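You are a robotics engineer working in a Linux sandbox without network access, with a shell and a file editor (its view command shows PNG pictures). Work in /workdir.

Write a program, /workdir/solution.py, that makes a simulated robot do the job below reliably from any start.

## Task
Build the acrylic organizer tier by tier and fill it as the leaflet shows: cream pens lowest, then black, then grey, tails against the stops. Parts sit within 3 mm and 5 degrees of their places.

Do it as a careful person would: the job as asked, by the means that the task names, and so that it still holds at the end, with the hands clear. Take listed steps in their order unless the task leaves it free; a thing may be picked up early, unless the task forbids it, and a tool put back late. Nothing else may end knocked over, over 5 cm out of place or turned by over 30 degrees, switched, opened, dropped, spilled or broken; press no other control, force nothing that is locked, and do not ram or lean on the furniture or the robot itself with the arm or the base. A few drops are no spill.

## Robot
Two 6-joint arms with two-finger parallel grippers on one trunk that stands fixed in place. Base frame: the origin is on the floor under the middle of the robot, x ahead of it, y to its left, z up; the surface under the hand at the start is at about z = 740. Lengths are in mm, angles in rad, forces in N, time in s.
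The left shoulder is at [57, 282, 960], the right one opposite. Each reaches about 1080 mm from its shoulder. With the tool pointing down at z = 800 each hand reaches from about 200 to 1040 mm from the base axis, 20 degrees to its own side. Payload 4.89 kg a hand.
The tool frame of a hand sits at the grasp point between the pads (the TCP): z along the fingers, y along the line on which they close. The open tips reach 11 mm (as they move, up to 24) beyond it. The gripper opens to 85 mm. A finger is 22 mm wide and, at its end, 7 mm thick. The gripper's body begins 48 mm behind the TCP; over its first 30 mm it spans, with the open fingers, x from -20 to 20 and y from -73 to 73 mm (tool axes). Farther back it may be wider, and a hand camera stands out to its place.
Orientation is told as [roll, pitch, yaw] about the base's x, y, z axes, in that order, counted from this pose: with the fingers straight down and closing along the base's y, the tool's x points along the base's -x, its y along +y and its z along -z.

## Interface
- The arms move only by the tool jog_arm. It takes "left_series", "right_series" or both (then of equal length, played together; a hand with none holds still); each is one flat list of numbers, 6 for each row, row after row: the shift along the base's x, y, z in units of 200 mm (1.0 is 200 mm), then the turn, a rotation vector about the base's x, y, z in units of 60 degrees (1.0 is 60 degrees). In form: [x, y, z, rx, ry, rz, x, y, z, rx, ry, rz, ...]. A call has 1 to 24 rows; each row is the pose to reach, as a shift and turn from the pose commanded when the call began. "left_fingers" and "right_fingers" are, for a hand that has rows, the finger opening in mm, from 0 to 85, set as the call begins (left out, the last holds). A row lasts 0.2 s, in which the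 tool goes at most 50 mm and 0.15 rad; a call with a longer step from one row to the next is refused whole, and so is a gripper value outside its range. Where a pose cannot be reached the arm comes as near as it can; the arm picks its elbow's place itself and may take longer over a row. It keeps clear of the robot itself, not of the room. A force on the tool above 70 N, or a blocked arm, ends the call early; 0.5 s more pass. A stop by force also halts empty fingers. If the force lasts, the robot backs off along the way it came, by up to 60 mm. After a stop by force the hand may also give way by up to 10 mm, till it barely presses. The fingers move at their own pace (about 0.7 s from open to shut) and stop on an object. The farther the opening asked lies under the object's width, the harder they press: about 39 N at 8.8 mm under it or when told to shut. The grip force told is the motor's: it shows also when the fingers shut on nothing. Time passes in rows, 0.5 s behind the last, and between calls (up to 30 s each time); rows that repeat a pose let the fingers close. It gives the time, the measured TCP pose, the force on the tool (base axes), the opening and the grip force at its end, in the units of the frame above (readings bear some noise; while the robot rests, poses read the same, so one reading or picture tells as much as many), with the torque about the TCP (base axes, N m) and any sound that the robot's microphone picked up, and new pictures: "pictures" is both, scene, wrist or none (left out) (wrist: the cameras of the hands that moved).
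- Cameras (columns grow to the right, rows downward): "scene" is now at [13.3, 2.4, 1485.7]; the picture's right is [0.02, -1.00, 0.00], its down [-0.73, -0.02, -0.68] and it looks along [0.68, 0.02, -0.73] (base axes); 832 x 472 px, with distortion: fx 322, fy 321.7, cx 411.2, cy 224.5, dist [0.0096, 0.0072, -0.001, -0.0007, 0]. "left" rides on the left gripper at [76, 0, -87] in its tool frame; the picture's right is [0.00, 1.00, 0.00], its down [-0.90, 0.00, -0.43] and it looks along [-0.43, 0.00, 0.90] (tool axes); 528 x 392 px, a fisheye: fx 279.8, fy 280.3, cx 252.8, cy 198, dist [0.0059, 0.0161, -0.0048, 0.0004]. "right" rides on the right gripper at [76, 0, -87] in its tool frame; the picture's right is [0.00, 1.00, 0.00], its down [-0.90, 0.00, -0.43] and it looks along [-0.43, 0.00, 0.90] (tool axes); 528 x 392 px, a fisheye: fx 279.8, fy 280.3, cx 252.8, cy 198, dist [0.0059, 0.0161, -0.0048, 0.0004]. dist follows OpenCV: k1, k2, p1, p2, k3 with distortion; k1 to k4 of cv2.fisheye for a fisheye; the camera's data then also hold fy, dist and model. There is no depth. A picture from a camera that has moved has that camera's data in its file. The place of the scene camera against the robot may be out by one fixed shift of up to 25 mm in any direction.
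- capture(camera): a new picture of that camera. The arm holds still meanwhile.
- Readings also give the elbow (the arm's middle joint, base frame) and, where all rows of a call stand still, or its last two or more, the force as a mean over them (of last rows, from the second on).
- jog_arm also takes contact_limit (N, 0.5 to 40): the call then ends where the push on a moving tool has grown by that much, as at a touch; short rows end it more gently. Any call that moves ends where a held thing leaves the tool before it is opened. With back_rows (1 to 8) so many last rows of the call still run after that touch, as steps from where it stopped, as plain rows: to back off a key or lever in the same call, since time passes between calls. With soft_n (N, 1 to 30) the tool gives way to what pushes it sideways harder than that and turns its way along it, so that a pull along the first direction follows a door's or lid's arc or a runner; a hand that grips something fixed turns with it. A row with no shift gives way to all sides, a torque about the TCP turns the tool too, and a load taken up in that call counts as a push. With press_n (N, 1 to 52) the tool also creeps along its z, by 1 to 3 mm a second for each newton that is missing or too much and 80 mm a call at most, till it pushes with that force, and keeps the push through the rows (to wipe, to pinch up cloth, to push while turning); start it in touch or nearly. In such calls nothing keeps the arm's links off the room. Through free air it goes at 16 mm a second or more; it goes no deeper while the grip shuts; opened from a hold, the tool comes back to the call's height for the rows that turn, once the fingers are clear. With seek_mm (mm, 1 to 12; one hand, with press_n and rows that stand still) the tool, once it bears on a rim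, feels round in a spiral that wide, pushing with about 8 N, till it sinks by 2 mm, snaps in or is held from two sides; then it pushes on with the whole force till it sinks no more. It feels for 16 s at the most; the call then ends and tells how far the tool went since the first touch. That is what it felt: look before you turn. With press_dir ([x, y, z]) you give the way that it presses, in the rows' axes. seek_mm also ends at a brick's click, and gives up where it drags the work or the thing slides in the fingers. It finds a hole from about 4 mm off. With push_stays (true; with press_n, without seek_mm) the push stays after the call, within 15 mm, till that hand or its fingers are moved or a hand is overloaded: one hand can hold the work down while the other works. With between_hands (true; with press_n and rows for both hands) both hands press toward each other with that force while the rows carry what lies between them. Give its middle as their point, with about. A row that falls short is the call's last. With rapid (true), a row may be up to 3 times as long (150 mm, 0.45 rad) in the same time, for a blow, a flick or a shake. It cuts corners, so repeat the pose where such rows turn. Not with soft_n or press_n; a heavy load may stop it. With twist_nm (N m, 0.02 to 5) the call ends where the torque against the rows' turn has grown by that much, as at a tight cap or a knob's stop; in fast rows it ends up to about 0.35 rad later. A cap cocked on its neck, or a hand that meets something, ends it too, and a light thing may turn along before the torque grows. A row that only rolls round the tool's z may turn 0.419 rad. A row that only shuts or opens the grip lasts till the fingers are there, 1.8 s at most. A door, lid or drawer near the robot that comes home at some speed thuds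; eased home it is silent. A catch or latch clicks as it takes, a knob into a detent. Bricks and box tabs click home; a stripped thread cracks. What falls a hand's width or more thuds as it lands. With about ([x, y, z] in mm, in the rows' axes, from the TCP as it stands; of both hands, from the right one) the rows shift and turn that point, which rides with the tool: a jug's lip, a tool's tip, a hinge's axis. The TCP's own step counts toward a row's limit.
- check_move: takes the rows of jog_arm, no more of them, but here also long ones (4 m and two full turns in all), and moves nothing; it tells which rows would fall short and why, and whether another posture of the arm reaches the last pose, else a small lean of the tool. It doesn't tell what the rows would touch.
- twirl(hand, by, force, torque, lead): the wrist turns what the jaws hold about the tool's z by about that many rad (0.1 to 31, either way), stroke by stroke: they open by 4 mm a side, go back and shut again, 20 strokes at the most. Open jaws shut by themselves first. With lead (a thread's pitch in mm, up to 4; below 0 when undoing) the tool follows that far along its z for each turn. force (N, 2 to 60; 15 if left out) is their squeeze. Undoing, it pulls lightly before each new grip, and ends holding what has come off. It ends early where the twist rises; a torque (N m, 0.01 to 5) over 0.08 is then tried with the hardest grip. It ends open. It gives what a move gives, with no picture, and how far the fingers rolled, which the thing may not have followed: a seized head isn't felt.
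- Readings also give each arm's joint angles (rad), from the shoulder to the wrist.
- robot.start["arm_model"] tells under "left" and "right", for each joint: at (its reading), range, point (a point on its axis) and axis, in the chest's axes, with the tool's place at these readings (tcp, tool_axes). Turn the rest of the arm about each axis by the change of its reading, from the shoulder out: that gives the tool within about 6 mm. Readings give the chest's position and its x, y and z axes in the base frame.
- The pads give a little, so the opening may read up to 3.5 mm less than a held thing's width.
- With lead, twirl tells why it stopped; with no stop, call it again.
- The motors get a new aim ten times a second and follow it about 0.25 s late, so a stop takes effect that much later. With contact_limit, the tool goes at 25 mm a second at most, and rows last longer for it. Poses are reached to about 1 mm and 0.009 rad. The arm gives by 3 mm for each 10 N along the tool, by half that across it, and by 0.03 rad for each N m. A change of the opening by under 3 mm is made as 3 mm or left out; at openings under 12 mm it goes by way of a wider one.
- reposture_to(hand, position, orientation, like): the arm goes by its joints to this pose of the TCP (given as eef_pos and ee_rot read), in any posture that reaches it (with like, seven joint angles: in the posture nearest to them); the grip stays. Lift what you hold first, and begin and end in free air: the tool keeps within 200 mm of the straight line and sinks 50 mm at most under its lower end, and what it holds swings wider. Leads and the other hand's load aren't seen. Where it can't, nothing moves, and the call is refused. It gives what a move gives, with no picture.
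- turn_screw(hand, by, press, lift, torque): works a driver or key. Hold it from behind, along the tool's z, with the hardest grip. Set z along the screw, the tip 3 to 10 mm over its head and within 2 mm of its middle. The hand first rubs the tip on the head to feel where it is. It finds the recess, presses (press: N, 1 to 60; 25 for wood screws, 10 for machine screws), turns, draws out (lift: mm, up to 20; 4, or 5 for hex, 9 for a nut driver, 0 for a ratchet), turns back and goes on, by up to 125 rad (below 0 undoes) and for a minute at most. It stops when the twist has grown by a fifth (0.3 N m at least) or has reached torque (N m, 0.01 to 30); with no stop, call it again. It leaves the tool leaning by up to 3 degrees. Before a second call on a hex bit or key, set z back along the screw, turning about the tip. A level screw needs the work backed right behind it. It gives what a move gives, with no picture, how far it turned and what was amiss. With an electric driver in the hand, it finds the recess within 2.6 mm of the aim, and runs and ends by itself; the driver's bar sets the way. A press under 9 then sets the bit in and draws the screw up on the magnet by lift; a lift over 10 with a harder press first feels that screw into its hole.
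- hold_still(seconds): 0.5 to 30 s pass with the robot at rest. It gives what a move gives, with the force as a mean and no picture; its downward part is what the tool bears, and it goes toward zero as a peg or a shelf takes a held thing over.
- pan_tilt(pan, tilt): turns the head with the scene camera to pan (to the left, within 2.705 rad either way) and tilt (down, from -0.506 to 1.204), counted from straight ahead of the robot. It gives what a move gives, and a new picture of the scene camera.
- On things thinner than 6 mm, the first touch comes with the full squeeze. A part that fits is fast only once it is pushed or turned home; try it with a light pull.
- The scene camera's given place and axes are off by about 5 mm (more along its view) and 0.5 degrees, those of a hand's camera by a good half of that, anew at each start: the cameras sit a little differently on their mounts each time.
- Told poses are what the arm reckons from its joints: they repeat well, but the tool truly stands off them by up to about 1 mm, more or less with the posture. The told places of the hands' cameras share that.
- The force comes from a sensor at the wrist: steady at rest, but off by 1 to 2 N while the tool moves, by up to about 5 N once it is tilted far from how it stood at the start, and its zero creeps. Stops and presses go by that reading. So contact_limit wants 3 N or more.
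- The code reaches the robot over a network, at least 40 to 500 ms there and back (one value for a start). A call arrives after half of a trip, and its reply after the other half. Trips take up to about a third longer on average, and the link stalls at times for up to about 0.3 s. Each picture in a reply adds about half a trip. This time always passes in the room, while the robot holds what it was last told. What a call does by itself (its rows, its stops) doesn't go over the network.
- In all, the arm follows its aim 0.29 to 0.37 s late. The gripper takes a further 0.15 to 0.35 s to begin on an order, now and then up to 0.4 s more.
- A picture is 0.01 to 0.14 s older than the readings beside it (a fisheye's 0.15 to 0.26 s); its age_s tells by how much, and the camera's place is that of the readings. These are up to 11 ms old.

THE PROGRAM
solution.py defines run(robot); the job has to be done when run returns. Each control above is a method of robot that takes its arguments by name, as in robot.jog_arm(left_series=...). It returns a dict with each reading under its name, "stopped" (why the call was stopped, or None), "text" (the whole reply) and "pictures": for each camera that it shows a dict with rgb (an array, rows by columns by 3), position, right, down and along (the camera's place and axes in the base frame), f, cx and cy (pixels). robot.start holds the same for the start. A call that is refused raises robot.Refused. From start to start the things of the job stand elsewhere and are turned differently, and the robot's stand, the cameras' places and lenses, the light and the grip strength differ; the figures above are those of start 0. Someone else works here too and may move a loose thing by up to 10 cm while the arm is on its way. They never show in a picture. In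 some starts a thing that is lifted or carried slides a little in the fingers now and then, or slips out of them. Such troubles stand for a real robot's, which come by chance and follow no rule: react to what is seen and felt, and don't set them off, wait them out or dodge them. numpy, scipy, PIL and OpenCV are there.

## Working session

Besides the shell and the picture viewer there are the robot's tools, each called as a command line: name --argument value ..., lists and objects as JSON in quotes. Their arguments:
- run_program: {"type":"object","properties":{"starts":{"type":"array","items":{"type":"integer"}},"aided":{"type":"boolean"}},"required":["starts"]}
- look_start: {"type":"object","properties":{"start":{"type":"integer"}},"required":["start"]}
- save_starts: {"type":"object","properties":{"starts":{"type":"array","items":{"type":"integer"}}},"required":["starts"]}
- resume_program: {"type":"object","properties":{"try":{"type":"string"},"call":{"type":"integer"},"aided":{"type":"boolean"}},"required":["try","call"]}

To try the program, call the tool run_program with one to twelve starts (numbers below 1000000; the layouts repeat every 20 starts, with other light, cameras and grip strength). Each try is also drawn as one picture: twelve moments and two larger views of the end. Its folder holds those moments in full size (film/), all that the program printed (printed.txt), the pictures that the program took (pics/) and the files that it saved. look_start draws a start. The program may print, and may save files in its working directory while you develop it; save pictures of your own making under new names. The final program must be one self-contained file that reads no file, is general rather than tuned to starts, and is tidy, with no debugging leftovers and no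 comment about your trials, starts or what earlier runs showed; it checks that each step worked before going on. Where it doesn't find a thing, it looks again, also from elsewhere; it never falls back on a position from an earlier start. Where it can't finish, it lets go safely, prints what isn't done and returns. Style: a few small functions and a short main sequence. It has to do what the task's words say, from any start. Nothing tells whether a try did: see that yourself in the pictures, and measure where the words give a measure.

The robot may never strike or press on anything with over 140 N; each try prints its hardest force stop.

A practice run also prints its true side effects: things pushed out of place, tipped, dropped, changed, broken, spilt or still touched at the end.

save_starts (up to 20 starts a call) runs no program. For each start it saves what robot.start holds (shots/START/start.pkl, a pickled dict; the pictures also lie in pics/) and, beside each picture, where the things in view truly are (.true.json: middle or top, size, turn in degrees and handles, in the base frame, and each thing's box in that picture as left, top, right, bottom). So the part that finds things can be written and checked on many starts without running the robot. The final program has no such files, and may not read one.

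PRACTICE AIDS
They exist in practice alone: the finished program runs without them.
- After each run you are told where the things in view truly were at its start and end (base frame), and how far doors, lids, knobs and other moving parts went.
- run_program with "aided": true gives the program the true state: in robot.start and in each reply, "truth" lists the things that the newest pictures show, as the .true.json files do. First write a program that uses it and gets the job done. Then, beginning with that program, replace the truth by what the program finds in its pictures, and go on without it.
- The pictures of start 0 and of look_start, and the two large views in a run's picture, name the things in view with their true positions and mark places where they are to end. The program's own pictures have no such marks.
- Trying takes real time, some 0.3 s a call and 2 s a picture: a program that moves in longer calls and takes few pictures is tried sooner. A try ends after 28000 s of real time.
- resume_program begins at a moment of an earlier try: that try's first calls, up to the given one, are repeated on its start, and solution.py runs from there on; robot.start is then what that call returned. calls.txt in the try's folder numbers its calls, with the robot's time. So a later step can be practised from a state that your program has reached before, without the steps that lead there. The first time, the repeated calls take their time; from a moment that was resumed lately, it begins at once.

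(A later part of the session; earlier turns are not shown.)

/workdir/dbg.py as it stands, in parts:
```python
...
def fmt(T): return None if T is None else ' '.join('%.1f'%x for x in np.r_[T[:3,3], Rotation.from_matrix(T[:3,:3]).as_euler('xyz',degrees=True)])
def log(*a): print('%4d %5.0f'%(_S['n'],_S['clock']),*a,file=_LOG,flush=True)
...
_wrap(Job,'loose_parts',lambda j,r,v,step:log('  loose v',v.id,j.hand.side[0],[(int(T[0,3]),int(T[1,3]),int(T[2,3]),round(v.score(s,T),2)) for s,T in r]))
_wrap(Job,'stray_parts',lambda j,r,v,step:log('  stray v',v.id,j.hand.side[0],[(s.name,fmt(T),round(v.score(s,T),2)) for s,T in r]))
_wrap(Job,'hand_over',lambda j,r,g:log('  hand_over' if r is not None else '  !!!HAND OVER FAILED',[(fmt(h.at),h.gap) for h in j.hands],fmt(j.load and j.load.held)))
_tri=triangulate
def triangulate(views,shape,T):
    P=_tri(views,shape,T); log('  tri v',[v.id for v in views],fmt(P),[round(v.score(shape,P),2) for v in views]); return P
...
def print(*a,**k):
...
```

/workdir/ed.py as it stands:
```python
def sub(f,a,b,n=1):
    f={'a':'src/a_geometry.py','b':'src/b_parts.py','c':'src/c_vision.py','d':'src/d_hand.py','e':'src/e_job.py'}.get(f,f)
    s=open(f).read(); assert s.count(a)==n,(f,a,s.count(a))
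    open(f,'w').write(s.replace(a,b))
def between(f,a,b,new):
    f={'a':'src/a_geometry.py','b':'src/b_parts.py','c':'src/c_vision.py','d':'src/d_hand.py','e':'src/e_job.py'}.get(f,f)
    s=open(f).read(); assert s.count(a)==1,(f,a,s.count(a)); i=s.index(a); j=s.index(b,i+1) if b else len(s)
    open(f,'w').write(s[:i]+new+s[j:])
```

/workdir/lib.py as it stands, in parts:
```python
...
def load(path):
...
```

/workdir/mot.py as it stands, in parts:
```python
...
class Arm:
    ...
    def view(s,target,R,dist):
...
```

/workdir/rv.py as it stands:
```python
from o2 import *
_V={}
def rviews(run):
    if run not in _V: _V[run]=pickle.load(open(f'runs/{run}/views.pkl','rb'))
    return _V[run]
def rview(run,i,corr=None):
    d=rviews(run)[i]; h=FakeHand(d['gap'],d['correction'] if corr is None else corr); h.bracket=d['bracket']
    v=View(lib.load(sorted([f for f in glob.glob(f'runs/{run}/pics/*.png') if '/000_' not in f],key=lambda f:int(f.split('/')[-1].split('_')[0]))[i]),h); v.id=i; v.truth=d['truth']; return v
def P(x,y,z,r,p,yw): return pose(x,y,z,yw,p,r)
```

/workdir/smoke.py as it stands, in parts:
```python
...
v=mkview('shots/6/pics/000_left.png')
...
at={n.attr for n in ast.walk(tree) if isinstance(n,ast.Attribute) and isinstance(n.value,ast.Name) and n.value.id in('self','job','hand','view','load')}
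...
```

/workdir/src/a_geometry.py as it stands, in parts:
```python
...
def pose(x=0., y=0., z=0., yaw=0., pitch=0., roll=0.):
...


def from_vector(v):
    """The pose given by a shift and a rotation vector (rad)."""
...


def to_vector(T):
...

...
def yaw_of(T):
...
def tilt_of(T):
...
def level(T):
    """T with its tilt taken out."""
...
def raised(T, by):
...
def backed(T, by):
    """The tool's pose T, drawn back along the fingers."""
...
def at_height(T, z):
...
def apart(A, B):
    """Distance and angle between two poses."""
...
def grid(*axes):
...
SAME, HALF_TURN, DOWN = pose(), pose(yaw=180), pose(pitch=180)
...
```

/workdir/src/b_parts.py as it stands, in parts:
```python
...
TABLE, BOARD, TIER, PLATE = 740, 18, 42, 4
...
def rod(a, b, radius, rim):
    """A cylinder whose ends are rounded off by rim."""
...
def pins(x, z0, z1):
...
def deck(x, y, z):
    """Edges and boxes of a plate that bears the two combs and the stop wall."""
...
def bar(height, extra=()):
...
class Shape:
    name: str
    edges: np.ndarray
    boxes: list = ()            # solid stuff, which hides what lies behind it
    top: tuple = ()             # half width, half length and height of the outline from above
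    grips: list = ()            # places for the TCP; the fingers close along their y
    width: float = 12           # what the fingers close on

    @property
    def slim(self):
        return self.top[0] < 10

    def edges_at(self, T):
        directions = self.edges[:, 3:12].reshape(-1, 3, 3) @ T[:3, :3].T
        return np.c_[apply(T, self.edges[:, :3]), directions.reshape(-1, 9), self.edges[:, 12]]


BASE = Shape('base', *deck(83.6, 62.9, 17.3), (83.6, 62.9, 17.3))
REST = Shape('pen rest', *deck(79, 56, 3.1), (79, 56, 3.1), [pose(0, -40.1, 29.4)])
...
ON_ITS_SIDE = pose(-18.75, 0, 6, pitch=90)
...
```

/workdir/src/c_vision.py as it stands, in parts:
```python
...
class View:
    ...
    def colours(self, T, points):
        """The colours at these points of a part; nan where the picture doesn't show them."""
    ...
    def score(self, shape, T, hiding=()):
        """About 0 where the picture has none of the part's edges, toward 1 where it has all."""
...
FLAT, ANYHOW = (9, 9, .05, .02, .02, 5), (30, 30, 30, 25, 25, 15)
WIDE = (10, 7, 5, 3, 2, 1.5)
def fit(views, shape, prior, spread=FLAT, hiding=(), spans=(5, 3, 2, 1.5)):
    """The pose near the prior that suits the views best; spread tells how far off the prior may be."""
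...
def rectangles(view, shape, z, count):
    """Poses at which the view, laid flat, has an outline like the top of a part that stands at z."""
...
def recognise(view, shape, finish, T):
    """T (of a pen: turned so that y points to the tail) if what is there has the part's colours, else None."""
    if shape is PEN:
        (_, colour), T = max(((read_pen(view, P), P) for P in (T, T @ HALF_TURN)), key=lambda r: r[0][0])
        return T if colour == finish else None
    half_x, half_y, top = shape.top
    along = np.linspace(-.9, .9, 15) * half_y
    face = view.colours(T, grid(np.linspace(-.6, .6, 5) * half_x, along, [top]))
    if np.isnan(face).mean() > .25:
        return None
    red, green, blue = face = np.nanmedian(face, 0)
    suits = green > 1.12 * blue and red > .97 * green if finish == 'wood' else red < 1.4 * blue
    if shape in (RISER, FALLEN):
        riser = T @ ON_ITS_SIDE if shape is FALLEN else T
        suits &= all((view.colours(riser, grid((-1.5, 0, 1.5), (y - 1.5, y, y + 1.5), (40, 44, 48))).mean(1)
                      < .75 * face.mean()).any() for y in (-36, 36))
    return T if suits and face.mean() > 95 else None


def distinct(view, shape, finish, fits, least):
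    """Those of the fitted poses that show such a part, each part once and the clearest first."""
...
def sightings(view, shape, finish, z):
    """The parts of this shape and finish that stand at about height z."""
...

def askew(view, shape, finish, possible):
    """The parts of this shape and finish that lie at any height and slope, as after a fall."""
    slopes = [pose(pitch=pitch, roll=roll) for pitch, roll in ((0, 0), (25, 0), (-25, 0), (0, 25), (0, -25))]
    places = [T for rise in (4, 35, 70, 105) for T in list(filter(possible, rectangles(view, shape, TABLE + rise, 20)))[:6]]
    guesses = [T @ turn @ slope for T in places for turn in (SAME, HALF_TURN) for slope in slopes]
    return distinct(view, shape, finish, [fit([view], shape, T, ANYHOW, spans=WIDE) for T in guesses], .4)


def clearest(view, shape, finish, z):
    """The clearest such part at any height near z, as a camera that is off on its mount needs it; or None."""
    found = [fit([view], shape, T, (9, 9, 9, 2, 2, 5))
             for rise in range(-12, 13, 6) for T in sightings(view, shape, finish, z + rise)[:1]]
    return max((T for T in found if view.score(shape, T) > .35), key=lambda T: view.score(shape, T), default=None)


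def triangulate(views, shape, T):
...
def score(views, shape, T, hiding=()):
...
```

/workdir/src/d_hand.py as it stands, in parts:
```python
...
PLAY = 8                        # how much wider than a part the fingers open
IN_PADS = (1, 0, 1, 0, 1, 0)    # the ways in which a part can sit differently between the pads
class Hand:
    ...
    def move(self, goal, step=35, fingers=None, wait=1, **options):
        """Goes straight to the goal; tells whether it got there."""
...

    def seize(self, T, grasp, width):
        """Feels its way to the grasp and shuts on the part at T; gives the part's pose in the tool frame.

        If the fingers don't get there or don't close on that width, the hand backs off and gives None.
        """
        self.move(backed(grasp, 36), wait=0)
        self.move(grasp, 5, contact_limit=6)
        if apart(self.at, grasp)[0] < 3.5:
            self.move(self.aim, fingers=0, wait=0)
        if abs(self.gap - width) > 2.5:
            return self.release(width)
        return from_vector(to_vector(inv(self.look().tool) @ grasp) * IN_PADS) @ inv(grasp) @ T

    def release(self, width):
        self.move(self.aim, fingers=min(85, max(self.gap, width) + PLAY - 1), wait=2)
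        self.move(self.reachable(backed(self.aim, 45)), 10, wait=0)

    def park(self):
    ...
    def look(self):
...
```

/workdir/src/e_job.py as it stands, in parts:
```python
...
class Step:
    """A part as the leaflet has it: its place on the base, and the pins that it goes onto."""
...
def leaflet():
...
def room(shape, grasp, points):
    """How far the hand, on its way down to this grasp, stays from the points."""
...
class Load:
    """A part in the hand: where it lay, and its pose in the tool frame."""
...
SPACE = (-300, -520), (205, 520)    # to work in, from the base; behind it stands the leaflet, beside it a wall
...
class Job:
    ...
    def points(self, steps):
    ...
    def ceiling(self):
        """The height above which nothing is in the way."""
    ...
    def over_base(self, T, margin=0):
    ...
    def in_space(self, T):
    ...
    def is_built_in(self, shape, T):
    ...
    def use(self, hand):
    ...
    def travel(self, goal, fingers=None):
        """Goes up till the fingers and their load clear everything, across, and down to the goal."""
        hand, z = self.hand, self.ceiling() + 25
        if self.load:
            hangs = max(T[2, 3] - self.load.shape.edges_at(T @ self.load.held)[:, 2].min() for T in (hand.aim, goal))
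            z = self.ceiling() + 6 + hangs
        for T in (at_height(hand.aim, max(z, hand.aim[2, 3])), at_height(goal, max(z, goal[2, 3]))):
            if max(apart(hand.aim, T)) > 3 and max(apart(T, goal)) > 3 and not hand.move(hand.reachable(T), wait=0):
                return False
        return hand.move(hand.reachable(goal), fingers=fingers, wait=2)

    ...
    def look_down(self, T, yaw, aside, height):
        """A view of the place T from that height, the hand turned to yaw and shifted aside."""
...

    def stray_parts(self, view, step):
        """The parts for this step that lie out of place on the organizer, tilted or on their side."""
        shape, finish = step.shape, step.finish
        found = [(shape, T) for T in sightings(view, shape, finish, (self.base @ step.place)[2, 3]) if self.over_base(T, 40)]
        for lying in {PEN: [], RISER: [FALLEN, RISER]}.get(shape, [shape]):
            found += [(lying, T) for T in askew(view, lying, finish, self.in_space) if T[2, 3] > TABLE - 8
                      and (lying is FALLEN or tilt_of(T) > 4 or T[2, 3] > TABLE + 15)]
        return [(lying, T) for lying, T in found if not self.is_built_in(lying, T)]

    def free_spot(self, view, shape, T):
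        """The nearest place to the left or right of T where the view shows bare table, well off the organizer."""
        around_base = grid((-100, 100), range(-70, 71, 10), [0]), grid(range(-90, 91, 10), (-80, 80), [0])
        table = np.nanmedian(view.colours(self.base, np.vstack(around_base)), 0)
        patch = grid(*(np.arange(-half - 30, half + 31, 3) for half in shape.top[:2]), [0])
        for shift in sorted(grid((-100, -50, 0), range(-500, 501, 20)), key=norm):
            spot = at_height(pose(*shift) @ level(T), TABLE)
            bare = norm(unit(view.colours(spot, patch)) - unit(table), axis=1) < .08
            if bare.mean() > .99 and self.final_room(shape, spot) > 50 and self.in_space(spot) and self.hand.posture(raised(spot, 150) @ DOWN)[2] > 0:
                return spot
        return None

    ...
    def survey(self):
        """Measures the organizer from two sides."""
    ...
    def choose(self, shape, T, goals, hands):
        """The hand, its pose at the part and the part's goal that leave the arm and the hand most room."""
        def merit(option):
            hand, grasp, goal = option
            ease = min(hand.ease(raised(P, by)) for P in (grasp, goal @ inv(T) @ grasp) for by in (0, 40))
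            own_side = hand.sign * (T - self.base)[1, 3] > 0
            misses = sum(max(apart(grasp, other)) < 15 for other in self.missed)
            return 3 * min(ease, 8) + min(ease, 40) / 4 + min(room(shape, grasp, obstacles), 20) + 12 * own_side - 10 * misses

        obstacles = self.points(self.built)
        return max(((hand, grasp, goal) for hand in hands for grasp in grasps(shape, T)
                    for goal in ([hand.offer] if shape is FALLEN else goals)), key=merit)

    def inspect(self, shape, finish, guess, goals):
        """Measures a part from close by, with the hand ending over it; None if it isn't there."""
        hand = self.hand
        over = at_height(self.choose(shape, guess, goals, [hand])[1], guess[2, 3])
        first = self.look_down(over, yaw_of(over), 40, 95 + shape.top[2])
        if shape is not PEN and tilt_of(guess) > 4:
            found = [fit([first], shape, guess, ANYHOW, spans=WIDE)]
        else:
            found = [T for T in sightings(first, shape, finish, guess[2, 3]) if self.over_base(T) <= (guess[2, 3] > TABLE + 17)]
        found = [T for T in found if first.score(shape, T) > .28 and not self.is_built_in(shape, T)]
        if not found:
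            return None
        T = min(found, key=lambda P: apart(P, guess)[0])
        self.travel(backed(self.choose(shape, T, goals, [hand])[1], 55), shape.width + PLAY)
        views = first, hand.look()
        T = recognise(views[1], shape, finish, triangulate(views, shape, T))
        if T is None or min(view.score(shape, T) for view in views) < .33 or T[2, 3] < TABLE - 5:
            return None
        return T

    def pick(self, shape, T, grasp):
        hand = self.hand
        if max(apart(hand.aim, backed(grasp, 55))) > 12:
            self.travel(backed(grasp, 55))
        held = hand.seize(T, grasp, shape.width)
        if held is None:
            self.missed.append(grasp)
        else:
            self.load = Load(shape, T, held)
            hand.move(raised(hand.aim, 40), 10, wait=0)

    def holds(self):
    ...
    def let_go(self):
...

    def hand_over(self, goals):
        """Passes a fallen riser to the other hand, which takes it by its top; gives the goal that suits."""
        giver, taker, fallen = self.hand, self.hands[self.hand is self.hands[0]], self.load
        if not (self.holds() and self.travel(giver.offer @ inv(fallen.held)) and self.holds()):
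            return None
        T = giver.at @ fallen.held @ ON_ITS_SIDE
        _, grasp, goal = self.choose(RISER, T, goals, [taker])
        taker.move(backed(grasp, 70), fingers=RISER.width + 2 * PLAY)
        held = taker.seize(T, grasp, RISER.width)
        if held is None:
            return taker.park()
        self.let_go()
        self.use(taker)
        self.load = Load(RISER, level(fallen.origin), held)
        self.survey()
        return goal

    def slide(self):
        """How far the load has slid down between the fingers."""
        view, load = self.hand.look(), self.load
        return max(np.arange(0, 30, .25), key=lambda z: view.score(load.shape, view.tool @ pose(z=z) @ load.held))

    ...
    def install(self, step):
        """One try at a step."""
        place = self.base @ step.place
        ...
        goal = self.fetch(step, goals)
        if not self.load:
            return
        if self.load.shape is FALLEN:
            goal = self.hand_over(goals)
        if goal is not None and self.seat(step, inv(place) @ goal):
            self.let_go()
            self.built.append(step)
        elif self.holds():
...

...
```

```bash
cd /workdir; python3 - <<'E'
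from ed import *
sub('b',"""    width: float = 12           # what the fingers close on
""","""    width: float = 12           # what the fingers close on
    upright: np.ndarray = None  # of a bar that lies on its side: the bar's own frame
""")
between('b','BASE = Shape(',None,'''def on_its_side(bar):
    """The shape of a riser or rail that has fallen over, its top toward x."""
    half = bar.top[2] / 2
    T = pose(-half, 0, 6, pitch=90)
    return Shape(f'fallen {bar.name}', bar.edges_at(T), [((-half, -52, 0), (half, 52, 12))], (half, 52, 12),
                 [pose(0, y, 25, 90) for y in (-52.5, 52.5)], 2 * half, T)


BASE = Shape('base', *deck(83.6, 62.9, 17.3), (83.6, 62.9, 17.3))
REST = Shape('pen rest', *deck(79, 56, 3.1), (79, 56, 3.1), [pose(0, -40.1, 29.4)])
RISER = Shape('riser', *bar(37.5, pins(0, 37.5, 49)), (6, 52, 37.5), [pose(0, 0, 29, 90)])
RAIL = Shape('rail', *bar(23.5), (6, 52, 23.5), [pose(0, 0, 29, 90)])
PEN = Shape('pen', np.array(rod(-68.8 * Y, 68.8 * Y, 5.9, .5)), [((-4, -69, -4), (4, 69, 4))],
            (6, 69, 0), [pose(0, 8, 18, 90)])
FALLEN = {shape: on_its_side(shape) for shape in (RISER, RAIL)}


''')
sub('c','''    if shape in (RISER, FALLEN):
        riser = T @ ON_ITS_SIDE if shape is FALLEN else T
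''','''    if shape in (RISER, FALLEN[RISER]):
        riser = T if shape is RISER else T @ shape.upright
''')
between('c','def askew(','def clearest(','''def askew(view, shape, finish, possible):
    """The parts of this shape and finish that lie at any possible height and slope, as after a fall."""
    slopes = [pose(pitch=pitch, roll=roll) for pitch, roll in ((0, 0), (25, 0), (-25, 0), (0, 25), (0, -25))]
    places = [T for rise in (4, 35, 70, 105) for T in list(filter(possible, rectangles(view, shape, TABLE + rise, 20)))[:6]]
    guesses = [T @ turn @ slope for T in places for turn in (SAME, HALF_TURN) for slope in slopes]
    return distinct(view, shape, finish, filter(possible, [fit([view], shape, T, ANYHOW, spans=WIDE) for T in guesses]), .42)


def unevenness(view, T):
    """How spotty the rail at T looks on its top, where its underside has the holes."""
    light = [view.colours(T, grid((-3, 0, 3), np.arange(y - 4.5, y + 5), [RAIL.top[2]])).mean(1) for y in (-36, 36)]
    return np.nanmin([patch.reshape(3, -1).std(1).mean() / patch.mean() for patch in light] + [1])


''')
between('d','    def seize(','    def release','''    def seize(self, shape, T, grasp):
        """Feels its way to the grasp and shuts on the part at T; gives the part's pose in the tool frame.

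        If the fingers don't get far enough or don't close on the part's width, the hand backs off and gives None.
        """
        self.move(backed(grasp, 36), wait=0)
        short = 0 if self.move(grasp, 5, contact_limit=6) else apart(self.at, grasp)[0]
        if short < max(3.5, shape.top[2] - 15):
            self.move(backed(self.aim, 1.5 * (short > 0)), fingers=0, wait=0)
        if abs(self.gap - shape.width) > 2.5:
            return self.release(shape.width)
        return from_vector(to_vector(inv(self.look().tool) @ grasp) * IN_PADS) @ inv(grasp) @ T

''')
sub('e',"held = hand.seize(T, grasp, shape.width)","held = hand.seize(shape, T, grasp)")
sub('e',"            hand.move(raised(hand.aim, 40), 10, wait=0)\n","            hand.move(backed(hand.aim, 40), 10, wait=0)\n")
sub('e',"""        for T in (at_height(hand.aim, max(z, hand.aim[2, 3])), at_height(goal, max(z, goal[2, 3]))):
""","""        for T in [backed(P, max(0, z - P[2, 3]) / -P[2, 2]) for P in (hand.aim, goal)]:
""")
between('e','    def stray_parts(','    def free_spot','''    def stray_parts(self, view, step):
        """The parts for this step that lie out of place on the organizer, on other parts, tilted or fallen over."""
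        def possible(T):
            highest = self.ceiling() if self.over_base(T, 40) else TABLE + 70
            return self.in_space(T) and TABLE - 8 < T[2, 3] < highest and tilt_of(T) < 47

        shape, finish, found = step.shape, step.finish, []
        if shape in FALLEN:
            found += [(FALLEN[shape], T) for T in askew(view, FALLEN[shape], finish, possible)]
        if shape is not PEN:
            found += [(shape, T) for T in askew(view, shape, finish, possible) if tilt_of(T) > 4 or T[2, 3] > TABLE + 15]
        found += [(shape, T) for T in sightings(view, shape, finish, (self.base @ step.place)[2, 3]) if self.over_base(T, 40)]
        return sorted((part for part in found if not self.is_built_in(*part)), key=lambda part: -view.score(*part))

''')
sub('e',"for goal in ([hand.offer] if shape is FALLEN else goals)), key=merit)","for goal in (goals if shape.upright is None else [hand.offer])), key=merit)")
between('e','    def inspect(','    def pick','''    def inspect(self, shape, finish, guess, goals):
        """Measures a part from close by, with the hand ending over it; None if it isn't there or can't be got at."""
        hand = self.hand
        over = at_height(self.choose(shape, guess, goals, [hand])[1], guess[2, 3])
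        first = self.look_down(over, yaw_of(over), 40, 95 + shape.top[2])
        if shape is not PEN and tilt_of(guess) > 4:
            found = [fit([first], shape, guess, ANYHOW, spans=WIDE)]
        else:
            found = [T for T in sightings(first, shape, finish, guess[2, 3]) if self.over_base(T) <= (guess[2, 3] > TABLE + 17)]
        found = [T for T in found if first.score(shape, T) > .33 and tilt_of(T) < 47 and not self.is_built_in(shape, T)]
        if not found:
            return None
        T = min(found, key=lambda P: apart(P, guess)[0])
        grasp = self.choose(shape, T, goals, [hand])[1]
        if not (room(shape, backed(grasp, 36), self.points(self.built)) and self.travel(backed(grasp, 55), shape.width + PLAY)):
            return None
        views = first, hand.look()
        T = recognise(views[1], shape, finish, triangulate(views, shape, T))
        return T if T is not None and min(view.score(shape, T) for view in views) > .33 and T[2, 3] > TABLE - 3.5 else None

''')
between('e','    def hand_over(','    def slide','''    def hand_over(self, bar, goals):
        """Passes a fallen bar to the other hand, which takes it by its top; gives the goal that suits.

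        Which side of a rail is its top shows only here: if the other hand sees the holes, the rail is turned round.
        """
        giver, taker, fallen = self.hand, self.hands[self.hand is self.hands[0]], self.load
        for turn in (SAME, HALF_TURN):
            taker.park()
            if not (self.holds() and self.travel(giver.offer @ turn @ inv(fallen.held)) and self.holds()):
                return None
            T = giver.at @ fallen.held @ turn @ fallen.shape.upright
            _, grasp, goal = self.choose(bar, T, goals, [taker])
            taker.move(backed(grasp, 60), fingers=bar.width + 2 * PLAY, wait=2)
            if bar is RISER or unevenness(taker.look(), T) < .05:
                break
        held = taker.seize(bar, T, grasp)
        if held is None:
            return taker.park()
        self.let_go()
        self.use(taker)
        self.load = Load(bar, level(fallen.origin), held)
        self.survey()
        return goal

''')
sub('e','''        if not self.load:
            return
        if self.load.shape is FALLEN:
            goal = self.hand_over(goals)
''','''        if not self.load:
            return self.astray.add(step)
        if self.load.shape is not step.shape:
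            goal = self.hand_over(step.shape, goals)
''')
sub('dbg.py',"lambda j,r,g:log('  hand_over'","lambda j,r,b,g:log('  hand_over'")
sub('dbg.py',"_tri=triangulate\n","_un=unevenness\ndef unevenness(v,T):\n    r=_un(v,T); log('  uneven v',v.id,round(r,3),fmt(T)); return r\n_tri=triangulate\n")
sub('dbg.py',"[(s.name,fmt(T),round(v.score(s,T),2)) for s,T in r]","[(s.name,*np.rint(T[:3,3]).astype(int).tolist(),round(tilt_of(T)),round(v.score(s,T),2)) for s,T in r]")
E
python3 smoke.py | tail -2
cat > q6.py <<'E'
from rv import *
class J(Job):
    def __init__(s,base,n):
        s.steps=leaflet(); s.built=[Step(BASE,'wood',SAME)]+s.steps[:n]; s.base=base; s.space=(base[:2,3]+SPACE).clip((300,-np.inf))
def show(j,v,k):
    t=time.time(); r=j.stray_parts(v,j.steps[k]); print(v.id,round(time.time()-t),[(s.name,*np.rint(T[:3,3]).astype(int).tolist(),round(tilt_of(T)),round(v.score(s,T),2)) for s,T in r],flush=True)
if __name__=='__main__':
    j=J(P(478,64.4,740,0,0,7.5),6); print('3010 rest 535 223 763 t20; riser 464 293 t14; fallen 603 296')
    show(j,rview('014_start3010',66),6); show(j,rview('014_start3010',66),11)
    j=J(P(478,64.4,740,0,0,7.5),12)
    for i in (112,113,114,115): show(j,rview('014_start3010',i),13)
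    show(j,rview('014_start3010',112),12)
    j=J(P(620,-52,740,0,0,175),13); print('2015 rest 619 -75 848 t10')
    for i in (123,124,125,126): show(j,rview('013_start2015',i),13)
    j=J(P(568,161,740,0,0,-90),13); print('526 rest 585 282 800 t43')
    for i in (139,140,141,142): show(j,rview('011_start526',i),13)
E
python3 q6.py
```

```text
undefined set() unused {'__init__', 'run'}
attrs? set()
3010 rest 535 223 763 t20; riser 464 293 t14; fallen 603 296
66 10 []
66 30 [('riser', 416, 43, 742, 15, 0.76), ('fallen riser', 459, 63, 748, 19, 0.54), ('fallen riser', 599, 183, 745, 1, 0.46), ('riser', 565, -133, 789, 34, 0.44), ('riser', 521, 86, 800, 0, 0.31), ('riser', 403, 57, 800, 0, 0.3)]
112 14 [('pen rest', 534, 219, 764, 20, 0.53)]
113 24 [('pen rest', 534, 218, 765, 20, 0.59)]
114 23 [('pen rest', 537, 217, 761, 21, 0.53)]
115 24 [('pen rest', 535, 218, 764, 20, 0.64)]
112 41 [('fallen riser', 461, 55, 796, 23, 0.61), ('fallen riser', 572, 289, 780, 7, 0.58), ('fallen riser', 492, 67, 803, 6, 0.56), ('fallen riser', 548, 18, 748, 33, 0.45)]
2015 rest 619 -75 848 t10
123 16 []
124 24 [('pen rest', 620, -77, 847, 11, 0.56)]
125 20 [('pen rest', 620, -76, 847, 11, 0.56)]
126 22 [('pen rest', 617, -75, 847, 10, 0.6)]
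526 rest 585 282 800 t43
139 18 []
140 24 []
141 24 []
142 16 []
```

```bash
cd /workdir && wc -l src/*.py && cat src/a_geometry.py src/b_parts.py
```

```text
   85 src/a_geometry.py
   94 src/b_parts.py
  292 src/c_vision.py
  102 src/d_hand.py
  468 src/e_job.py
 1041 total
"""Builds the three-tier acrylic pen organizer and fills it as the leaflet shows.

Poses are 4x4 matrices, lengths mm, angles degrees. The parts are found and measured
by fitting their edges to the pictures of the hand cameras.
"""
from dataclasses import dataclass

import cv2
import numpy as np
from numpy.linalg import inv, norm
from scipy.spatial.transform import Rotation


# ---------------------------------------------------------------- geometry

def pose(x=0., y=0., z=0., yaw=0., pitch=0., roll=0.):
    T = np.eye(4)
    T[:3, :3] = Rotation.from_euler('xyz', [roll, pitch, yaw], degrees=True).as_matrix()
    T[:3, 3] = x, y, z
    return T


def from_vector(v):
    """The pose given by a shift and a rotation vector (rad)."""
    T = pose(*v[:3])
    T[:3, :3] = Rotation.from_rotvec(v[3:]).as_matrix()
    return T


def to_vector(T):
    return np.r_[T[:3, 3], Rotation.from_matrix(T[:3, :3]).as_rotvec()]


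def apply(T, points):
    return points @ T[:3, :3].T + T[:3, 3]


def unit(v):
    return v / (norm(v, axis=-1, keepdims=True) + 1e-9)


def wrap(angle):
    return (angle + 180) % 360 - 180


def yaw_of(T):
    return np.degrees(np.arctan2(-T[0, 1], T[1, 1]))


def tilt_of(T):
    return np.degrees(np.arccos(min(1, T[2, 2])))


def level(T):
    """T with its tilt taken out."""
    return pose(*T[:3, 3], yaw_of(T))


def raised(T, by):
    return pose(z=by) @ T


def backed(T, by):
    """The tool's pose T, drawn back along the fingers."""
    return T @ pose(z=-by)


def at_height(T, z):
    return raised(T, z - T[2, 3])


def apart(A, B):
    """Distance and angle between two poses."""
    v = to_vector(inv(A) @ B)
    return norm(v[:3]), np.degrees(norm(v[3:]))


def grid(*axes):
    return np.stack(np.meshgrid(*axes, indexing='ij'), -1).reshape(-1, len(axes)).astype(float)


SAME, HALF_TURN, DOWN = pose(), pose(yaw=180), pose(pitch=180)
X, Y, Z = np.eye(3)


# ---------------------------------------------------------------- the parts
# A part's origin is the middle of its underside (of a pen: of its axis); y points to
# the stop wall or the pen's tail. An edge sample holds its place, its direction, the
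# normals of the two faces that meet there and, on the side of a rod, the rod's radius.

TABLE, BOARD, TIER, PLATE = 740, 18, 42, 4
NOTCHES, SIDES = (-39, -13, 13, 39), (-70, 70)


def line(a, b, n1=0 * X, n2=0 * X, radius=0):
    length = norm(b - a)
    steps = np.linspace(1.5, length - 1.5, max(2, int(length / 2.5))) if length > 4 else []
    return [np.r_[a + unit(b - a) * s, unit(b - a), n1, n2, radius] for s in steps]


def rod(a, b, radius, rim):
    """A cylinder whose ends are rounded off by rim."""
    axis = unit(b - a)
    around = [np.cos(t) * X + np.sin(t) * np.cross(axis, X) for t in np.radians(range(0, 360, 20))]
    ends = [np.r_[end + n * (radius - rim), np.cross(n, axis), n, out, 0]
            for end, out in ((a, -axis), (b, axis)) for n in around]
    return line(a, b, radius=radius) + line(a, b, radius=-radius) + ends


def prism(outline, y0, y1):
    """An outline in x and z, drawn out along y."""
    a = np.array([(x, y0, z) for x, z in outline], float)
    b, depth = np.roll(a, -1, 0), (y1 - y0) * Y
    n = unit(np.cross(Y, b - a))
    return [sample for i in range(len(a)) for sample in line(a[i], b[i], n[i], -Y)
            + line(a[i] + depth, b[i] + depth, n[i], Y) + line(a[i], a[i] + depth, n[i], n[i - 1])]


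def block(x, y0, y1, z0, z1):
    return prism([(-x, z0), (x, z0), (x, z1), (-x, z1)], y0, y1)


def comb(y0, y1, z, floor):
    notch = [(9.5, 8), (6.5, 5), (6.5, 0), (-6.5, 0), (-6.5, 5), (-9.5, 8)]
    teeth = [(x + dx, z + floor + dz) for x in NOTCHES[::-1] for dx, dz in notch]
    return prism([(-52, z), (52, z), (52, z + floor + 8), *teeth, (-52, z + floor + 8)], y0, y1)


def pins(x, z0, z1):
    return [s for y in (-36, 36) for s in rod(np.array([x, y, z0]), np.array([x, y, z1]), 3, .3)]


def deck(x, y, z):
    """Edges and boxes of a plate that bears the two combs and the stop wall."""
    plate = [sample for sample in block(x, -y, y, 0, z) if sample[2] > z - .1]
    edges = plate + comb(-46.1, -34.1, z, 15) + comb(22.9, 28.9, z, 5.9) + block(52, 50, 56, z, z + 21.9)
    return np.array(edges), [((-52, y0, z), (52, y1, z + h)) for y0, y1, h in ((-46, -34, 15), (23, 29, 6), (50, 56, 22))]


def bar(height, extra=()):
    return np.array([*block(6, -52, 52, 0, height), *extra]), [((-6, -52, 0), (6, 52, height))]


@dataclass(eq=False)
class Shape:
    name: str
    edges: np.ndarray
    boxes: list = ()            # solid stuff, which hides what lies behind it
    top: tuple = ()             # half width, half length and height of the outline from above
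    grips: list = ()            # places for the TCP; the fingers close along their y
    width: float = 12           # what the fingers close on
    upright: np.ndarray = None  # of a bar that lies on its side: the bar's own frame

    @property
    def slim(self):
        return self.top[0] < 10

    def edges_at(self, T):
        directions = self.edges[:, 3:12].reshape(-1, 3, 3) @ T[:3, :3].T
        return np.c_[apply(T, self.edges[:, :3]), directions.reshape(-1, 9), self.edges[:, 12]]


def on_its_side(bar):
    """The shape of a riser or rail that has fallen over, its top toward x."""
    half = bar.top[2] / 2
    T = pose(-half, 0, 6, pitch=90)
    return Shape(f'fallen {bar.name}', bar.edges_at(T), [((-half, -52, 0), (half, 52, 12))], (half, 52, 12),
                 [pose(0, y, 25, 90) for y in (-52.5, 52.5)], 2 * half, T)


BASE = Shape('base', *deck(83.6, 62.9, 17.3), (83.6, 62.9, 17.3))
REST = Shape('pen rest', *deck(79, 56, 3.1), (79, 56, 3.1), [pose(0, -40.1, 29.4)])
RISER = Shape('riser', *bar(37.5, pins(0, 37.5, 49)), (6, 52, 37.5), [pose(0, 0, 29, 90)])
RAIL = Shape('rail', *bar(23.5), (6, 52, 23.5), [pose(0, 0, 29, 90)])
PEN = Shape('pen', np.array(rod(-68.8 * Y, 68.8 * Y, 5.9, .5)), [((-4, -69, -4), (4, 69, 4))],
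            (6, 69, 0), [pose(0, 8, 18, 90)])
FALLEN = {shape: on_its_side(shape) for shape in (RISER, RAIL)}
```

```bash
cd /workdir && cat src/c_vision.py
```

```text
# ---------------------------------------------------------------- vision

def sample(image, uv):
    flat = uv.astype(np.float32).reshape(len(uv), -1, 2)
    return cv2.remap(image, flat, None, cv2.INTER_CUBIC).reshape(*uv.shape[:-1], -1)


def gradients(image):
    smooth = cv2.GaussianBlur(image.astype(np.float32), (0, 0), .6)
    return [cv2.Scharr(smooth, -1, *d) / 32 for d in ((1, 0), (0, 1))]


def tip_reach(gap):
    """How far the finger tips stand beyond the TCP at this opening."""
    return np.sqrt(57.15 ** 2 - (gap / 2 - 5) ** 2) - 32.75


def hand_boxes(gap):
    """The fingers, their links and the gripper's body, in the tool frame."""
    inner, tip = gap / 2, tip_reach(gap)
    finger = [((-12, inner - 1, tip - 40), (12, inner + 11, tip + 1)),
              ((-15, inner + 1, tip - 55), (15, inner + 32, tip - 37)),
              ((-20, inner, -85), (20, max(66, inner + 32), tip - 55))]
    return [np.sort(np.multiply(box, (1, s, 1)), 0) for box in finger for s in (1, -1)] + [((-32, -38, -90), (32, 38, -64))]


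def camera_pose(picture):
    return np.r_[np.column_stack([picture[k] for k in ('right', 'down', 'along', 'position')]), [[0, 0, 0, 1]]]


class View:
    """A picture of a hand's camera."""

    def __init__(self, picture, hand):
        self.picture, self.hand, self.told = picture, hand, camera_pose(picture)
        self.image = picture['rgb'].astype(np.float32)
        self.gx, self.gy = gradients(self.image)
        self.grain = 1.5 + 1.5 * np.median(norm(self.gx, axis=2))
        self.tool = self.told @ inv(hand.bracket)
        self.free = np.pad(np.ones(np.subtract(self.image.shape[:2], 8), np.uint8), 4)
        for low, high in hand_boxes(hand.gap):
            corners = self.project(self.tool, grid(*np.linspace(low, high, 3).T))
            cv2.fillConvexPoly(self.free, cv2.convexHull(corners.astype(np.int32)), 0)

    @property
    def camera(self):
        return self.told @ self.hand.correction

    def pixels(self, q):
        """Where the fisheye shows points that are given in its own frame."""
        p, r = self.picture, norm(q[..., :2], axis=-1) + 1e-9
        angle = np.arctan2(r, q[..., 2])
        scale = angle * np.polyval([*p['dist'][::-1], 1], np.minimum(angle, 1.3) ** 2) / r
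        return q[..., :2] * scale[..., None] * [p['f'], p['fy']] + [p['cx'], p['cy']]

    def project(self, T, points):
        return self.pixels(apply(inv(self.camera) @ T, points))

    def shows(self, uv):
        u, v = np.moveaxis(np.clip(uv, 0, np.subtract(self.free.shape[::-1], 1)).astype(int), -1, 0)
        return self.free[v, u] > 0

    def colours(self, T, points):
        """The colours at these points of a part; nan where the picture doesn't show them."""
        uv = self.project(T, points)
        return np.where(self.shows(uv)[..., None], sample(self.image, uv).clip(1), np.nan)

    def outline(self, shape, T, hiding):
        """The edge points of a part that can be seen, their pixels and their normals there."""
        p, d, n1, n2, radius = np.split(shape.edges, [3, 6, 9, 12], 1)
        eye = self.camera[:3, 3]
        sight = unit(apply(inv(T), eye) - p)
        p = p + unit(np.cross(d, sight)) * radius
        uv = self.project(T, p)
        along = self.project(T, p + .5 * d) - uv
        seen = (np.maximum((sight * n1).sum(1), (sight * n2).sum(1)) > .1) | (radius[:, 0] != 0)
        seen &= self.shows(uv) & (norm(along, axis=1) > .1) & ~hidden(eye, apply(T, p), [(shape, T), *hiding])
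        return p[seen], uv[seen], unit(along[seen])[:, ::-1] * [1, -1], abs(d[seen, 1]) > .99

    def contrast(self, uv, normal):
        """Squared colour gradient across and along lines with these normals."""
        gx, gy, nx, ny = sample(self.gx, uv), sample(self.gy, uv), normal[..., :1], normal[..., 1:]
        return ((gx * nx + gy * ny) ** 2).sum(-1), ((gy * nx - gx * ny) ** 2).sum(-1)

    def match(self, shape, T, span, hiding=()):
        """For each edge point, the picture's edge within span pixels: place, normal and weight."""
        p, uv, normal, _ = self.outline(shape, T, hiding)
        if not len(p):
            return self, p, uv, normal, np.zeros(0)
        steps = np.arange(-span, span + .01, .25)
        across, along = self.contrast(uv[:, None] + steps[:, None] * normal[:, None], normal[:, None])
        left, middle, right = across[:, :-2], across[:, 1:-1], across[:, 2:]
        peak = (middle - along[:, 1:-1]).clip(0) * (middle > left) * (middle >= right)
        best = np.arange(len(p)), (peak ** .25 * np.exp(-.5 * (steps[1:-1] / span) ** 2)).argmax(1)
        fine = (left - right)[best] / np.minimum((left - 2 * middle + right)[best], -1e-6)
        shift = steps[best[1] + 1] + .125 * fine.clip(-1, 1)
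        return self, p, uv + normal * shift[:, None], normal, peak[best] / (peak[best] + 2 * self.grain ** 2)

    def score(self, shape, T, hiding=()):
        """About 0 where the picture has none of the part's edges, toward 1 where it has all."""
        p, uv, normal, lengthwise = self.outline(shape, T, hiding)
        if len(p) < 12:
            return 0.
        across, along = self.contrast(uv, normal)
        agree = (across - along) / (across + along + self.grain ** 2)
        return float(np.sqrt(np.prod([max(0, agree[k].sum() / (k.sum() + 2)) for k in (lengthwise, ~lengthwise)])))


def hidden(eye, points, parts):
    behind = np.zeros(len(points), bool)
    for shape, T in parts:
        origin = apply(inv(T), eye)
        ray = apply(inv(T), points) - origin + 1e-9
        for low, high in shape.boxes:
            a, b = (np.add(low, .4) - origin) / ray, (np.subtract(high, .4) - origin) / ray
            enter, leave = np.minimum(a, b).max(1), np.maximum(a, b).min(1)
            behind |= (enter < leave) & (enter < .99) & (leave > 0)
    return behind


def solve(matches, T, prior, spread, tolerance, calibrate=False):
    """Moves T (and, to calibrate, the camera on its mount) so that the matched edges meet."""
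    hand, count = matches[0][0].hand, 12 if calibrate else 6
    stiffness = np.r_[spread[:3], np.radians(spread[3:]), 6, 6, 6, .015, .015, .015] ** -2.
    for _ in range(3):
        H = np.diag(stiffness)
        rhs = -stiffness * np.r_[to_vector(inv(prior) @ T), to_vector(hand.correction)]
        for view, p, uv, normal, weight in matches:
            C = inv(view.camera) @ T
            q = apply(C, p)
            at = view.pixels(q)
            slope = np.stack([((view.pixels(q + e / 100) - at) * normal).sum(1) * 100 for e in (X, Y, Z)], 1)
            error, local = ((uv - at) * normal).sum(1), slope @ C[:3, :3]
            J = np.c_[local, np.cross(p, local), -slope, -np.cross(q, slope)]
            weight = weight / (1 + (error / tolerance) ** 2) ** 2
            H, rhs = H + (J.T * weight) @ J, rhs + J.T @ (weight * error)
        step = np.linalg.solve(H[:count, :count], rhs[:count])
        T = T @ from_vector(step[:6])
        if calibrate:
            hand.correction = hand.correction @ from_vector(step[6:])
    return T


FLAT, ANYHOW = (9, 9, .05, .02, .02, 5), (30, 30, 30, 25, 25, 15)
WIDE = (10, 7, 5, 3, 2, 1.5)


def fit(views, shape, prior, spread=FLAT, hiding=(), spans=(5, 3, 2, 1.5)):
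    """The pose near the prior that suits the views best; spread tells how far off the prior may be."""
    T = prior
    for span in spans:
        T = solve([view.match(shape, T, span, hiding) for view in views], T, prior, spread, max(.45, span / 3))
    return T


def hue(colours):
    """How pink or green the colours are: the trays are, the parts are not."""
    return abs(colours @ (1, -2, 1)) / (colours.sum(-1) + 60)


def rectangles(view, shape, z, count):
    """Poses at which the view, laid flat, has an outline like the top of a part that stands at z."""
    half_x, half_y, top = shape.top
    height = view.camera[2, 3] - z - top
    step = max(1 if shape.slim else 2, height / 220)
    middle = view.camera[:2, 3] + view.camera[:2, 2] * height * .6
    axis = np.arange(-1.15 * height - 60, 1.15 * height + 60, step)
    uv = view.project(pose(*middle, z + top), grid(axis, axis, [0])).reshape(len(axis), len(axis), 2)
    flat = sample(view.image, uv).clip(0)
    gx, gy = gradients(flat)
    turn = ((gy + 1j * gx) ** 2).sum(2) / ((gx ** 2 + gy ** 2).sum(2) + view.grain ** 2)
    features = np.dstack([turn.real, turn.imag, np.minimum(hue(flat) / .08, 1)]) * view.shows(uv)[..., None]
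    margin = int(np.hypot(half_x + 3, half_y + 3) / step) + 2
    features = np.pad(cv2.GaussianBlur(features.astype(np.float32), (0, 0), .7), ((margin, margin), (margin, margin), (0, 0)))
    along, across = np.arange(-half_y, half_y, .5), np.arange(-half_x, half_x, .25)
    sides, ends = grid((-half_x, half_x), along, [0]), grid(across, (-half_y, half_y), [0])
    inside, around = grid((-3, 0, 3), along, [0]), np.r_[sides + 3 * X * np.sign(sides), ends + 3 * Y * np.sign(ends)]
    best, best_yaw = np.zeros((2, len(axis), len(axis)))
    for yaw in np.arange(0, 180, 2.5):
        template = np.zeros((2 * margin + 1, 2 * margin + 1, 3), np.float32)
        edge = np.array([np.cos(np.radians(2 * yaw)), np.sin(np.radians(2 * yaw)), 0]) / (len(sides) + len(ends))
        tinted = .5 * shape.slim * Z
        for points, weight in ((sides, edge), (ends, -edge), (inside, -tinted / len(inside)), (around, tinted / len(around))):
            i, j, _ = np.rint(apply(pose(yaw=yaw), points) / step + margin).astype(int).T
            np.add.at(template, (i, j), weight)
        response = cv2.matchTemplate(features, template, cv2.TM_CCORR)
        best, best_yaw = np.maximum(best, response), np.where(response > best, yaw, best_yaw)
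    peaks = np.argwhere((best == cv2.dilate(best, np.ones((7, 7)))) & (best > .22))
    peaks = sorted(map(tuple, peaks), key=lambda k: -best[k])
    return [pose(*(middle + axis[list(k)]), z, best_yaw[k]) for k in peaks[:count]]


# Brightness of a pen's cap, its silver ring, its barrel and its second ring.
PEN_BANDS = {'cream': (45, 125, 195, 40), 'black': (45, 135, 45, 215), 'grey': (60, 115, 122, 220)}


def read_pen(view, T):
    """How much the bands at T are like a pen's that has its cap toward -y, and which pen it is, if any."""
    y = np.arange(-66, 66, .5)
    facing = unit(apply(inv(T), view.camera[:3, 3]) * (1, 0, 1))
    rim = 6 * unit(facing + np.outer((-.6, -.3, 0, .3, .6), np.cross(Y, facing)))
    colours = np.percentile(view.colours(T, np.outer(y, Y)[:, None] + rim), 30, 1)
    light, rings = colours.mean(1), abs(y + 20) < 15
    if np.isnan(light[abs(y + 20) < 20]).any() or np.isnan(light).mean() > .3:
        return 0, None
    blur = 2.8 * norm(view.camera[:3, 3] - T[:3, 3]) / view.picture['f']
    bands = np.array([np.select([y < -25, y < -23, abs(y + 16) < .8], [cap, silver, ring], barrel)
                      for cap, silver, barrel, ring in PEN_BANDS.values()], np.float32)
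    bands = cv2.GaussianBlur(bands, (0, 0), blur, sigmaY=.01)[:, rings]
    shifted = np.array([np.roll(light, shift)[rings] for shift in range(-8, 9)])
    likeness = (unit(shifted - shifted.mean(1, keepdims=True)) @ unit(bands - bands.mean(1, keepdims=True)).T).max(0)
    colour, cap = list(PEN_BANDS)[likeness.argmax()], np.median(colours[abs(y + 35) < 5], 0)
    brighter = np.median(light[abs(y + 6) < 5]) / cap.mean()
    tinted = np.nanmax(np.convolve(hue(colours), np.ones(20) / 20, 'valid'))
    is_pen = ({'cream': brighter > 1.9, 'black': brighter < 1.55, 'grey': brighter > 1.35}[colour]
              and likeness.max() > (.75 if colour == 'black' else .86) and np.ptp(light[rings]) > 40
              and tinted < .065 and cap.mean() < 150 and np.ptp(cap) < .22 * (cap.max() + 30))
    return likeness.max(), colour if is_pen else None


def recognise(view, shape, finish, T):
    """T (of a pen: turned so that y points to the tail) if what is there has the part's colours, else None."""
    if shape is PEN:
        (_, colour), T = max(((read_pen(view, P), P) for P in (T, T @ HALF_TURN)), key=lambda r: r[0][0])
        return T if colour == finish else None
    half_x, half_y, top = shape.top
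    along = np.linspace(-.9, .9, 15) * half_y
    face = view.colours(T, grid(np.linspace(-.6, .6, 5) * half_x, along, [top]))
    if np.isnan(face).mean() > .25:
        return None
    red, green, blue = face = np.nanmedian(face, 0)
    suits = green > 1.12 * blue and red > .97 * green if finish == 'wood' else red < 1.4 * blue
    if shape in (RISER, FALLEN[RISER]):
        riser = T if shape is RISER else T @ shape.upright
        suits &= all((view.colours(riser, grid((-1.5, 0, 1.5), (y - 1.5, y, y + 1.5), (40, 44, 48))).mean(1)
                      < .75 * face.mean()).any() for y in (-36, 36))
    return T if suits and face.mean() > 95 else None


def distinct(view, shape, finish, fits, least):
    """Those of the fitted poses that show such a part, each part once and the clearest first."""
    found, kept = [recognise(view, shape, finish, T) for T in fits], []
    for clearness, T in sorted(((view.score(shape, T), T) for T in found if T is not None), key=lambda f: -f[0]):
        overlaps = any((abs(apply(inv(other), T[:3, 3]))[:2] < np.add(shape.top[:2], 5)).all() for other in kept)
        if clearness > least and not overlaps:
            kept.append(T)
    return kept


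def sightings(view, shape, finish, z):
    """The parts of this shape and finish that stand at about height z."""
    slopes = (0, -8, 8) if shape is PEN and z > TABLE + 25 else (0,)
    turns = [pose(roll=slope) for slope in slopes] if shape.slim else (SAME, HALF_TURN)
    guesses = [T @ turn for T in rectangles(view, shape, z, 60 if shape.slim else 10) for turn in turns]
    return distinct(view, shape, finish, [fit([view], shape, T, spans=(3, 2, 1.5)) for T in guesses], .28)


def askew(view, shape, finish, possible):
    """The parts of this shape and finish that lie at any possible height and slope, as after a fall."""
    slopes = [pose(pitch=pitch, roll=roll) for pitch, roll in ((0, 0), (25, 0), (-25, 0), (0, 25), (0, -25))]
    places = [T for rise in (4, 35, 70, 105) for T in list(filter(possible, rectangles(view, shape, TABLE + rise, 20)))[:6]]
    guesses = [T @ turn @ slope for T in places for turn in (SAME, HALF_TURN) for slope in slopes]
    return distinct(view, shape, finish, filter(possible, [fit([view], shape, T, ANYHOW, spans=WIDE) for T in guesses]), .42)


def unevenness(view, T):
    """How spotty the rail at T looks on its top, where its underside has the holes."""
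    light = [view.colours(T, grid((-3, 0, 3), np.arange(y - 4.5, y + 5), [RAIL.top[2]])).mean(1) for y in (-36, 36)]
    return np.nanmin([patch.reshape(3, -1).std(1).mean() / patch.mean() for patch in light] + [1])


def clearest(view, shape, finish, z):
    """The clearest such part at any height near z, as a camera that is off on its mount needs it; or None."""
    found = [fit([view], shape, T, (9, 9, 9, 2, 2, 5))
             for rise in range(-12, 13, 6) for T in sightings(view, shape, finish, z + rise)[:1]]
    return max((T for T in found if view.score(shape, T) > .35), key=lambda T: view.score(shape, T), default=None)


def triangulate(views, shape, T):
    """The pose of a part that the first view shows at T, its height and slope taken from all views."""
    ray = T[:3, 3] - views[0].camera[:3, 3]
    slopes = [level(T) @ pose(roll=slope) for slope in (0, -8, 8)] if shape is PEN else [T]
    starts = [pose(*ray * rise / ray[2]) @ P for rise in (0, -5, -10, 5, 11) for P in slopes]
    spread = (9, 9, 6, 6, .01, 5) if shape is PEN else (9, 9, 6, 1, 1, 5)
    fits = [fit(views, shape, start, spread) for start in starts]
    return max(fits, key=lambda P: score(views, shape, P) - .006 * abs(P - T)[2, 3])


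def score(views, shape, T, hiding=()):
    return np.mean([view.score(shape, T, hiding) for view in views])
```

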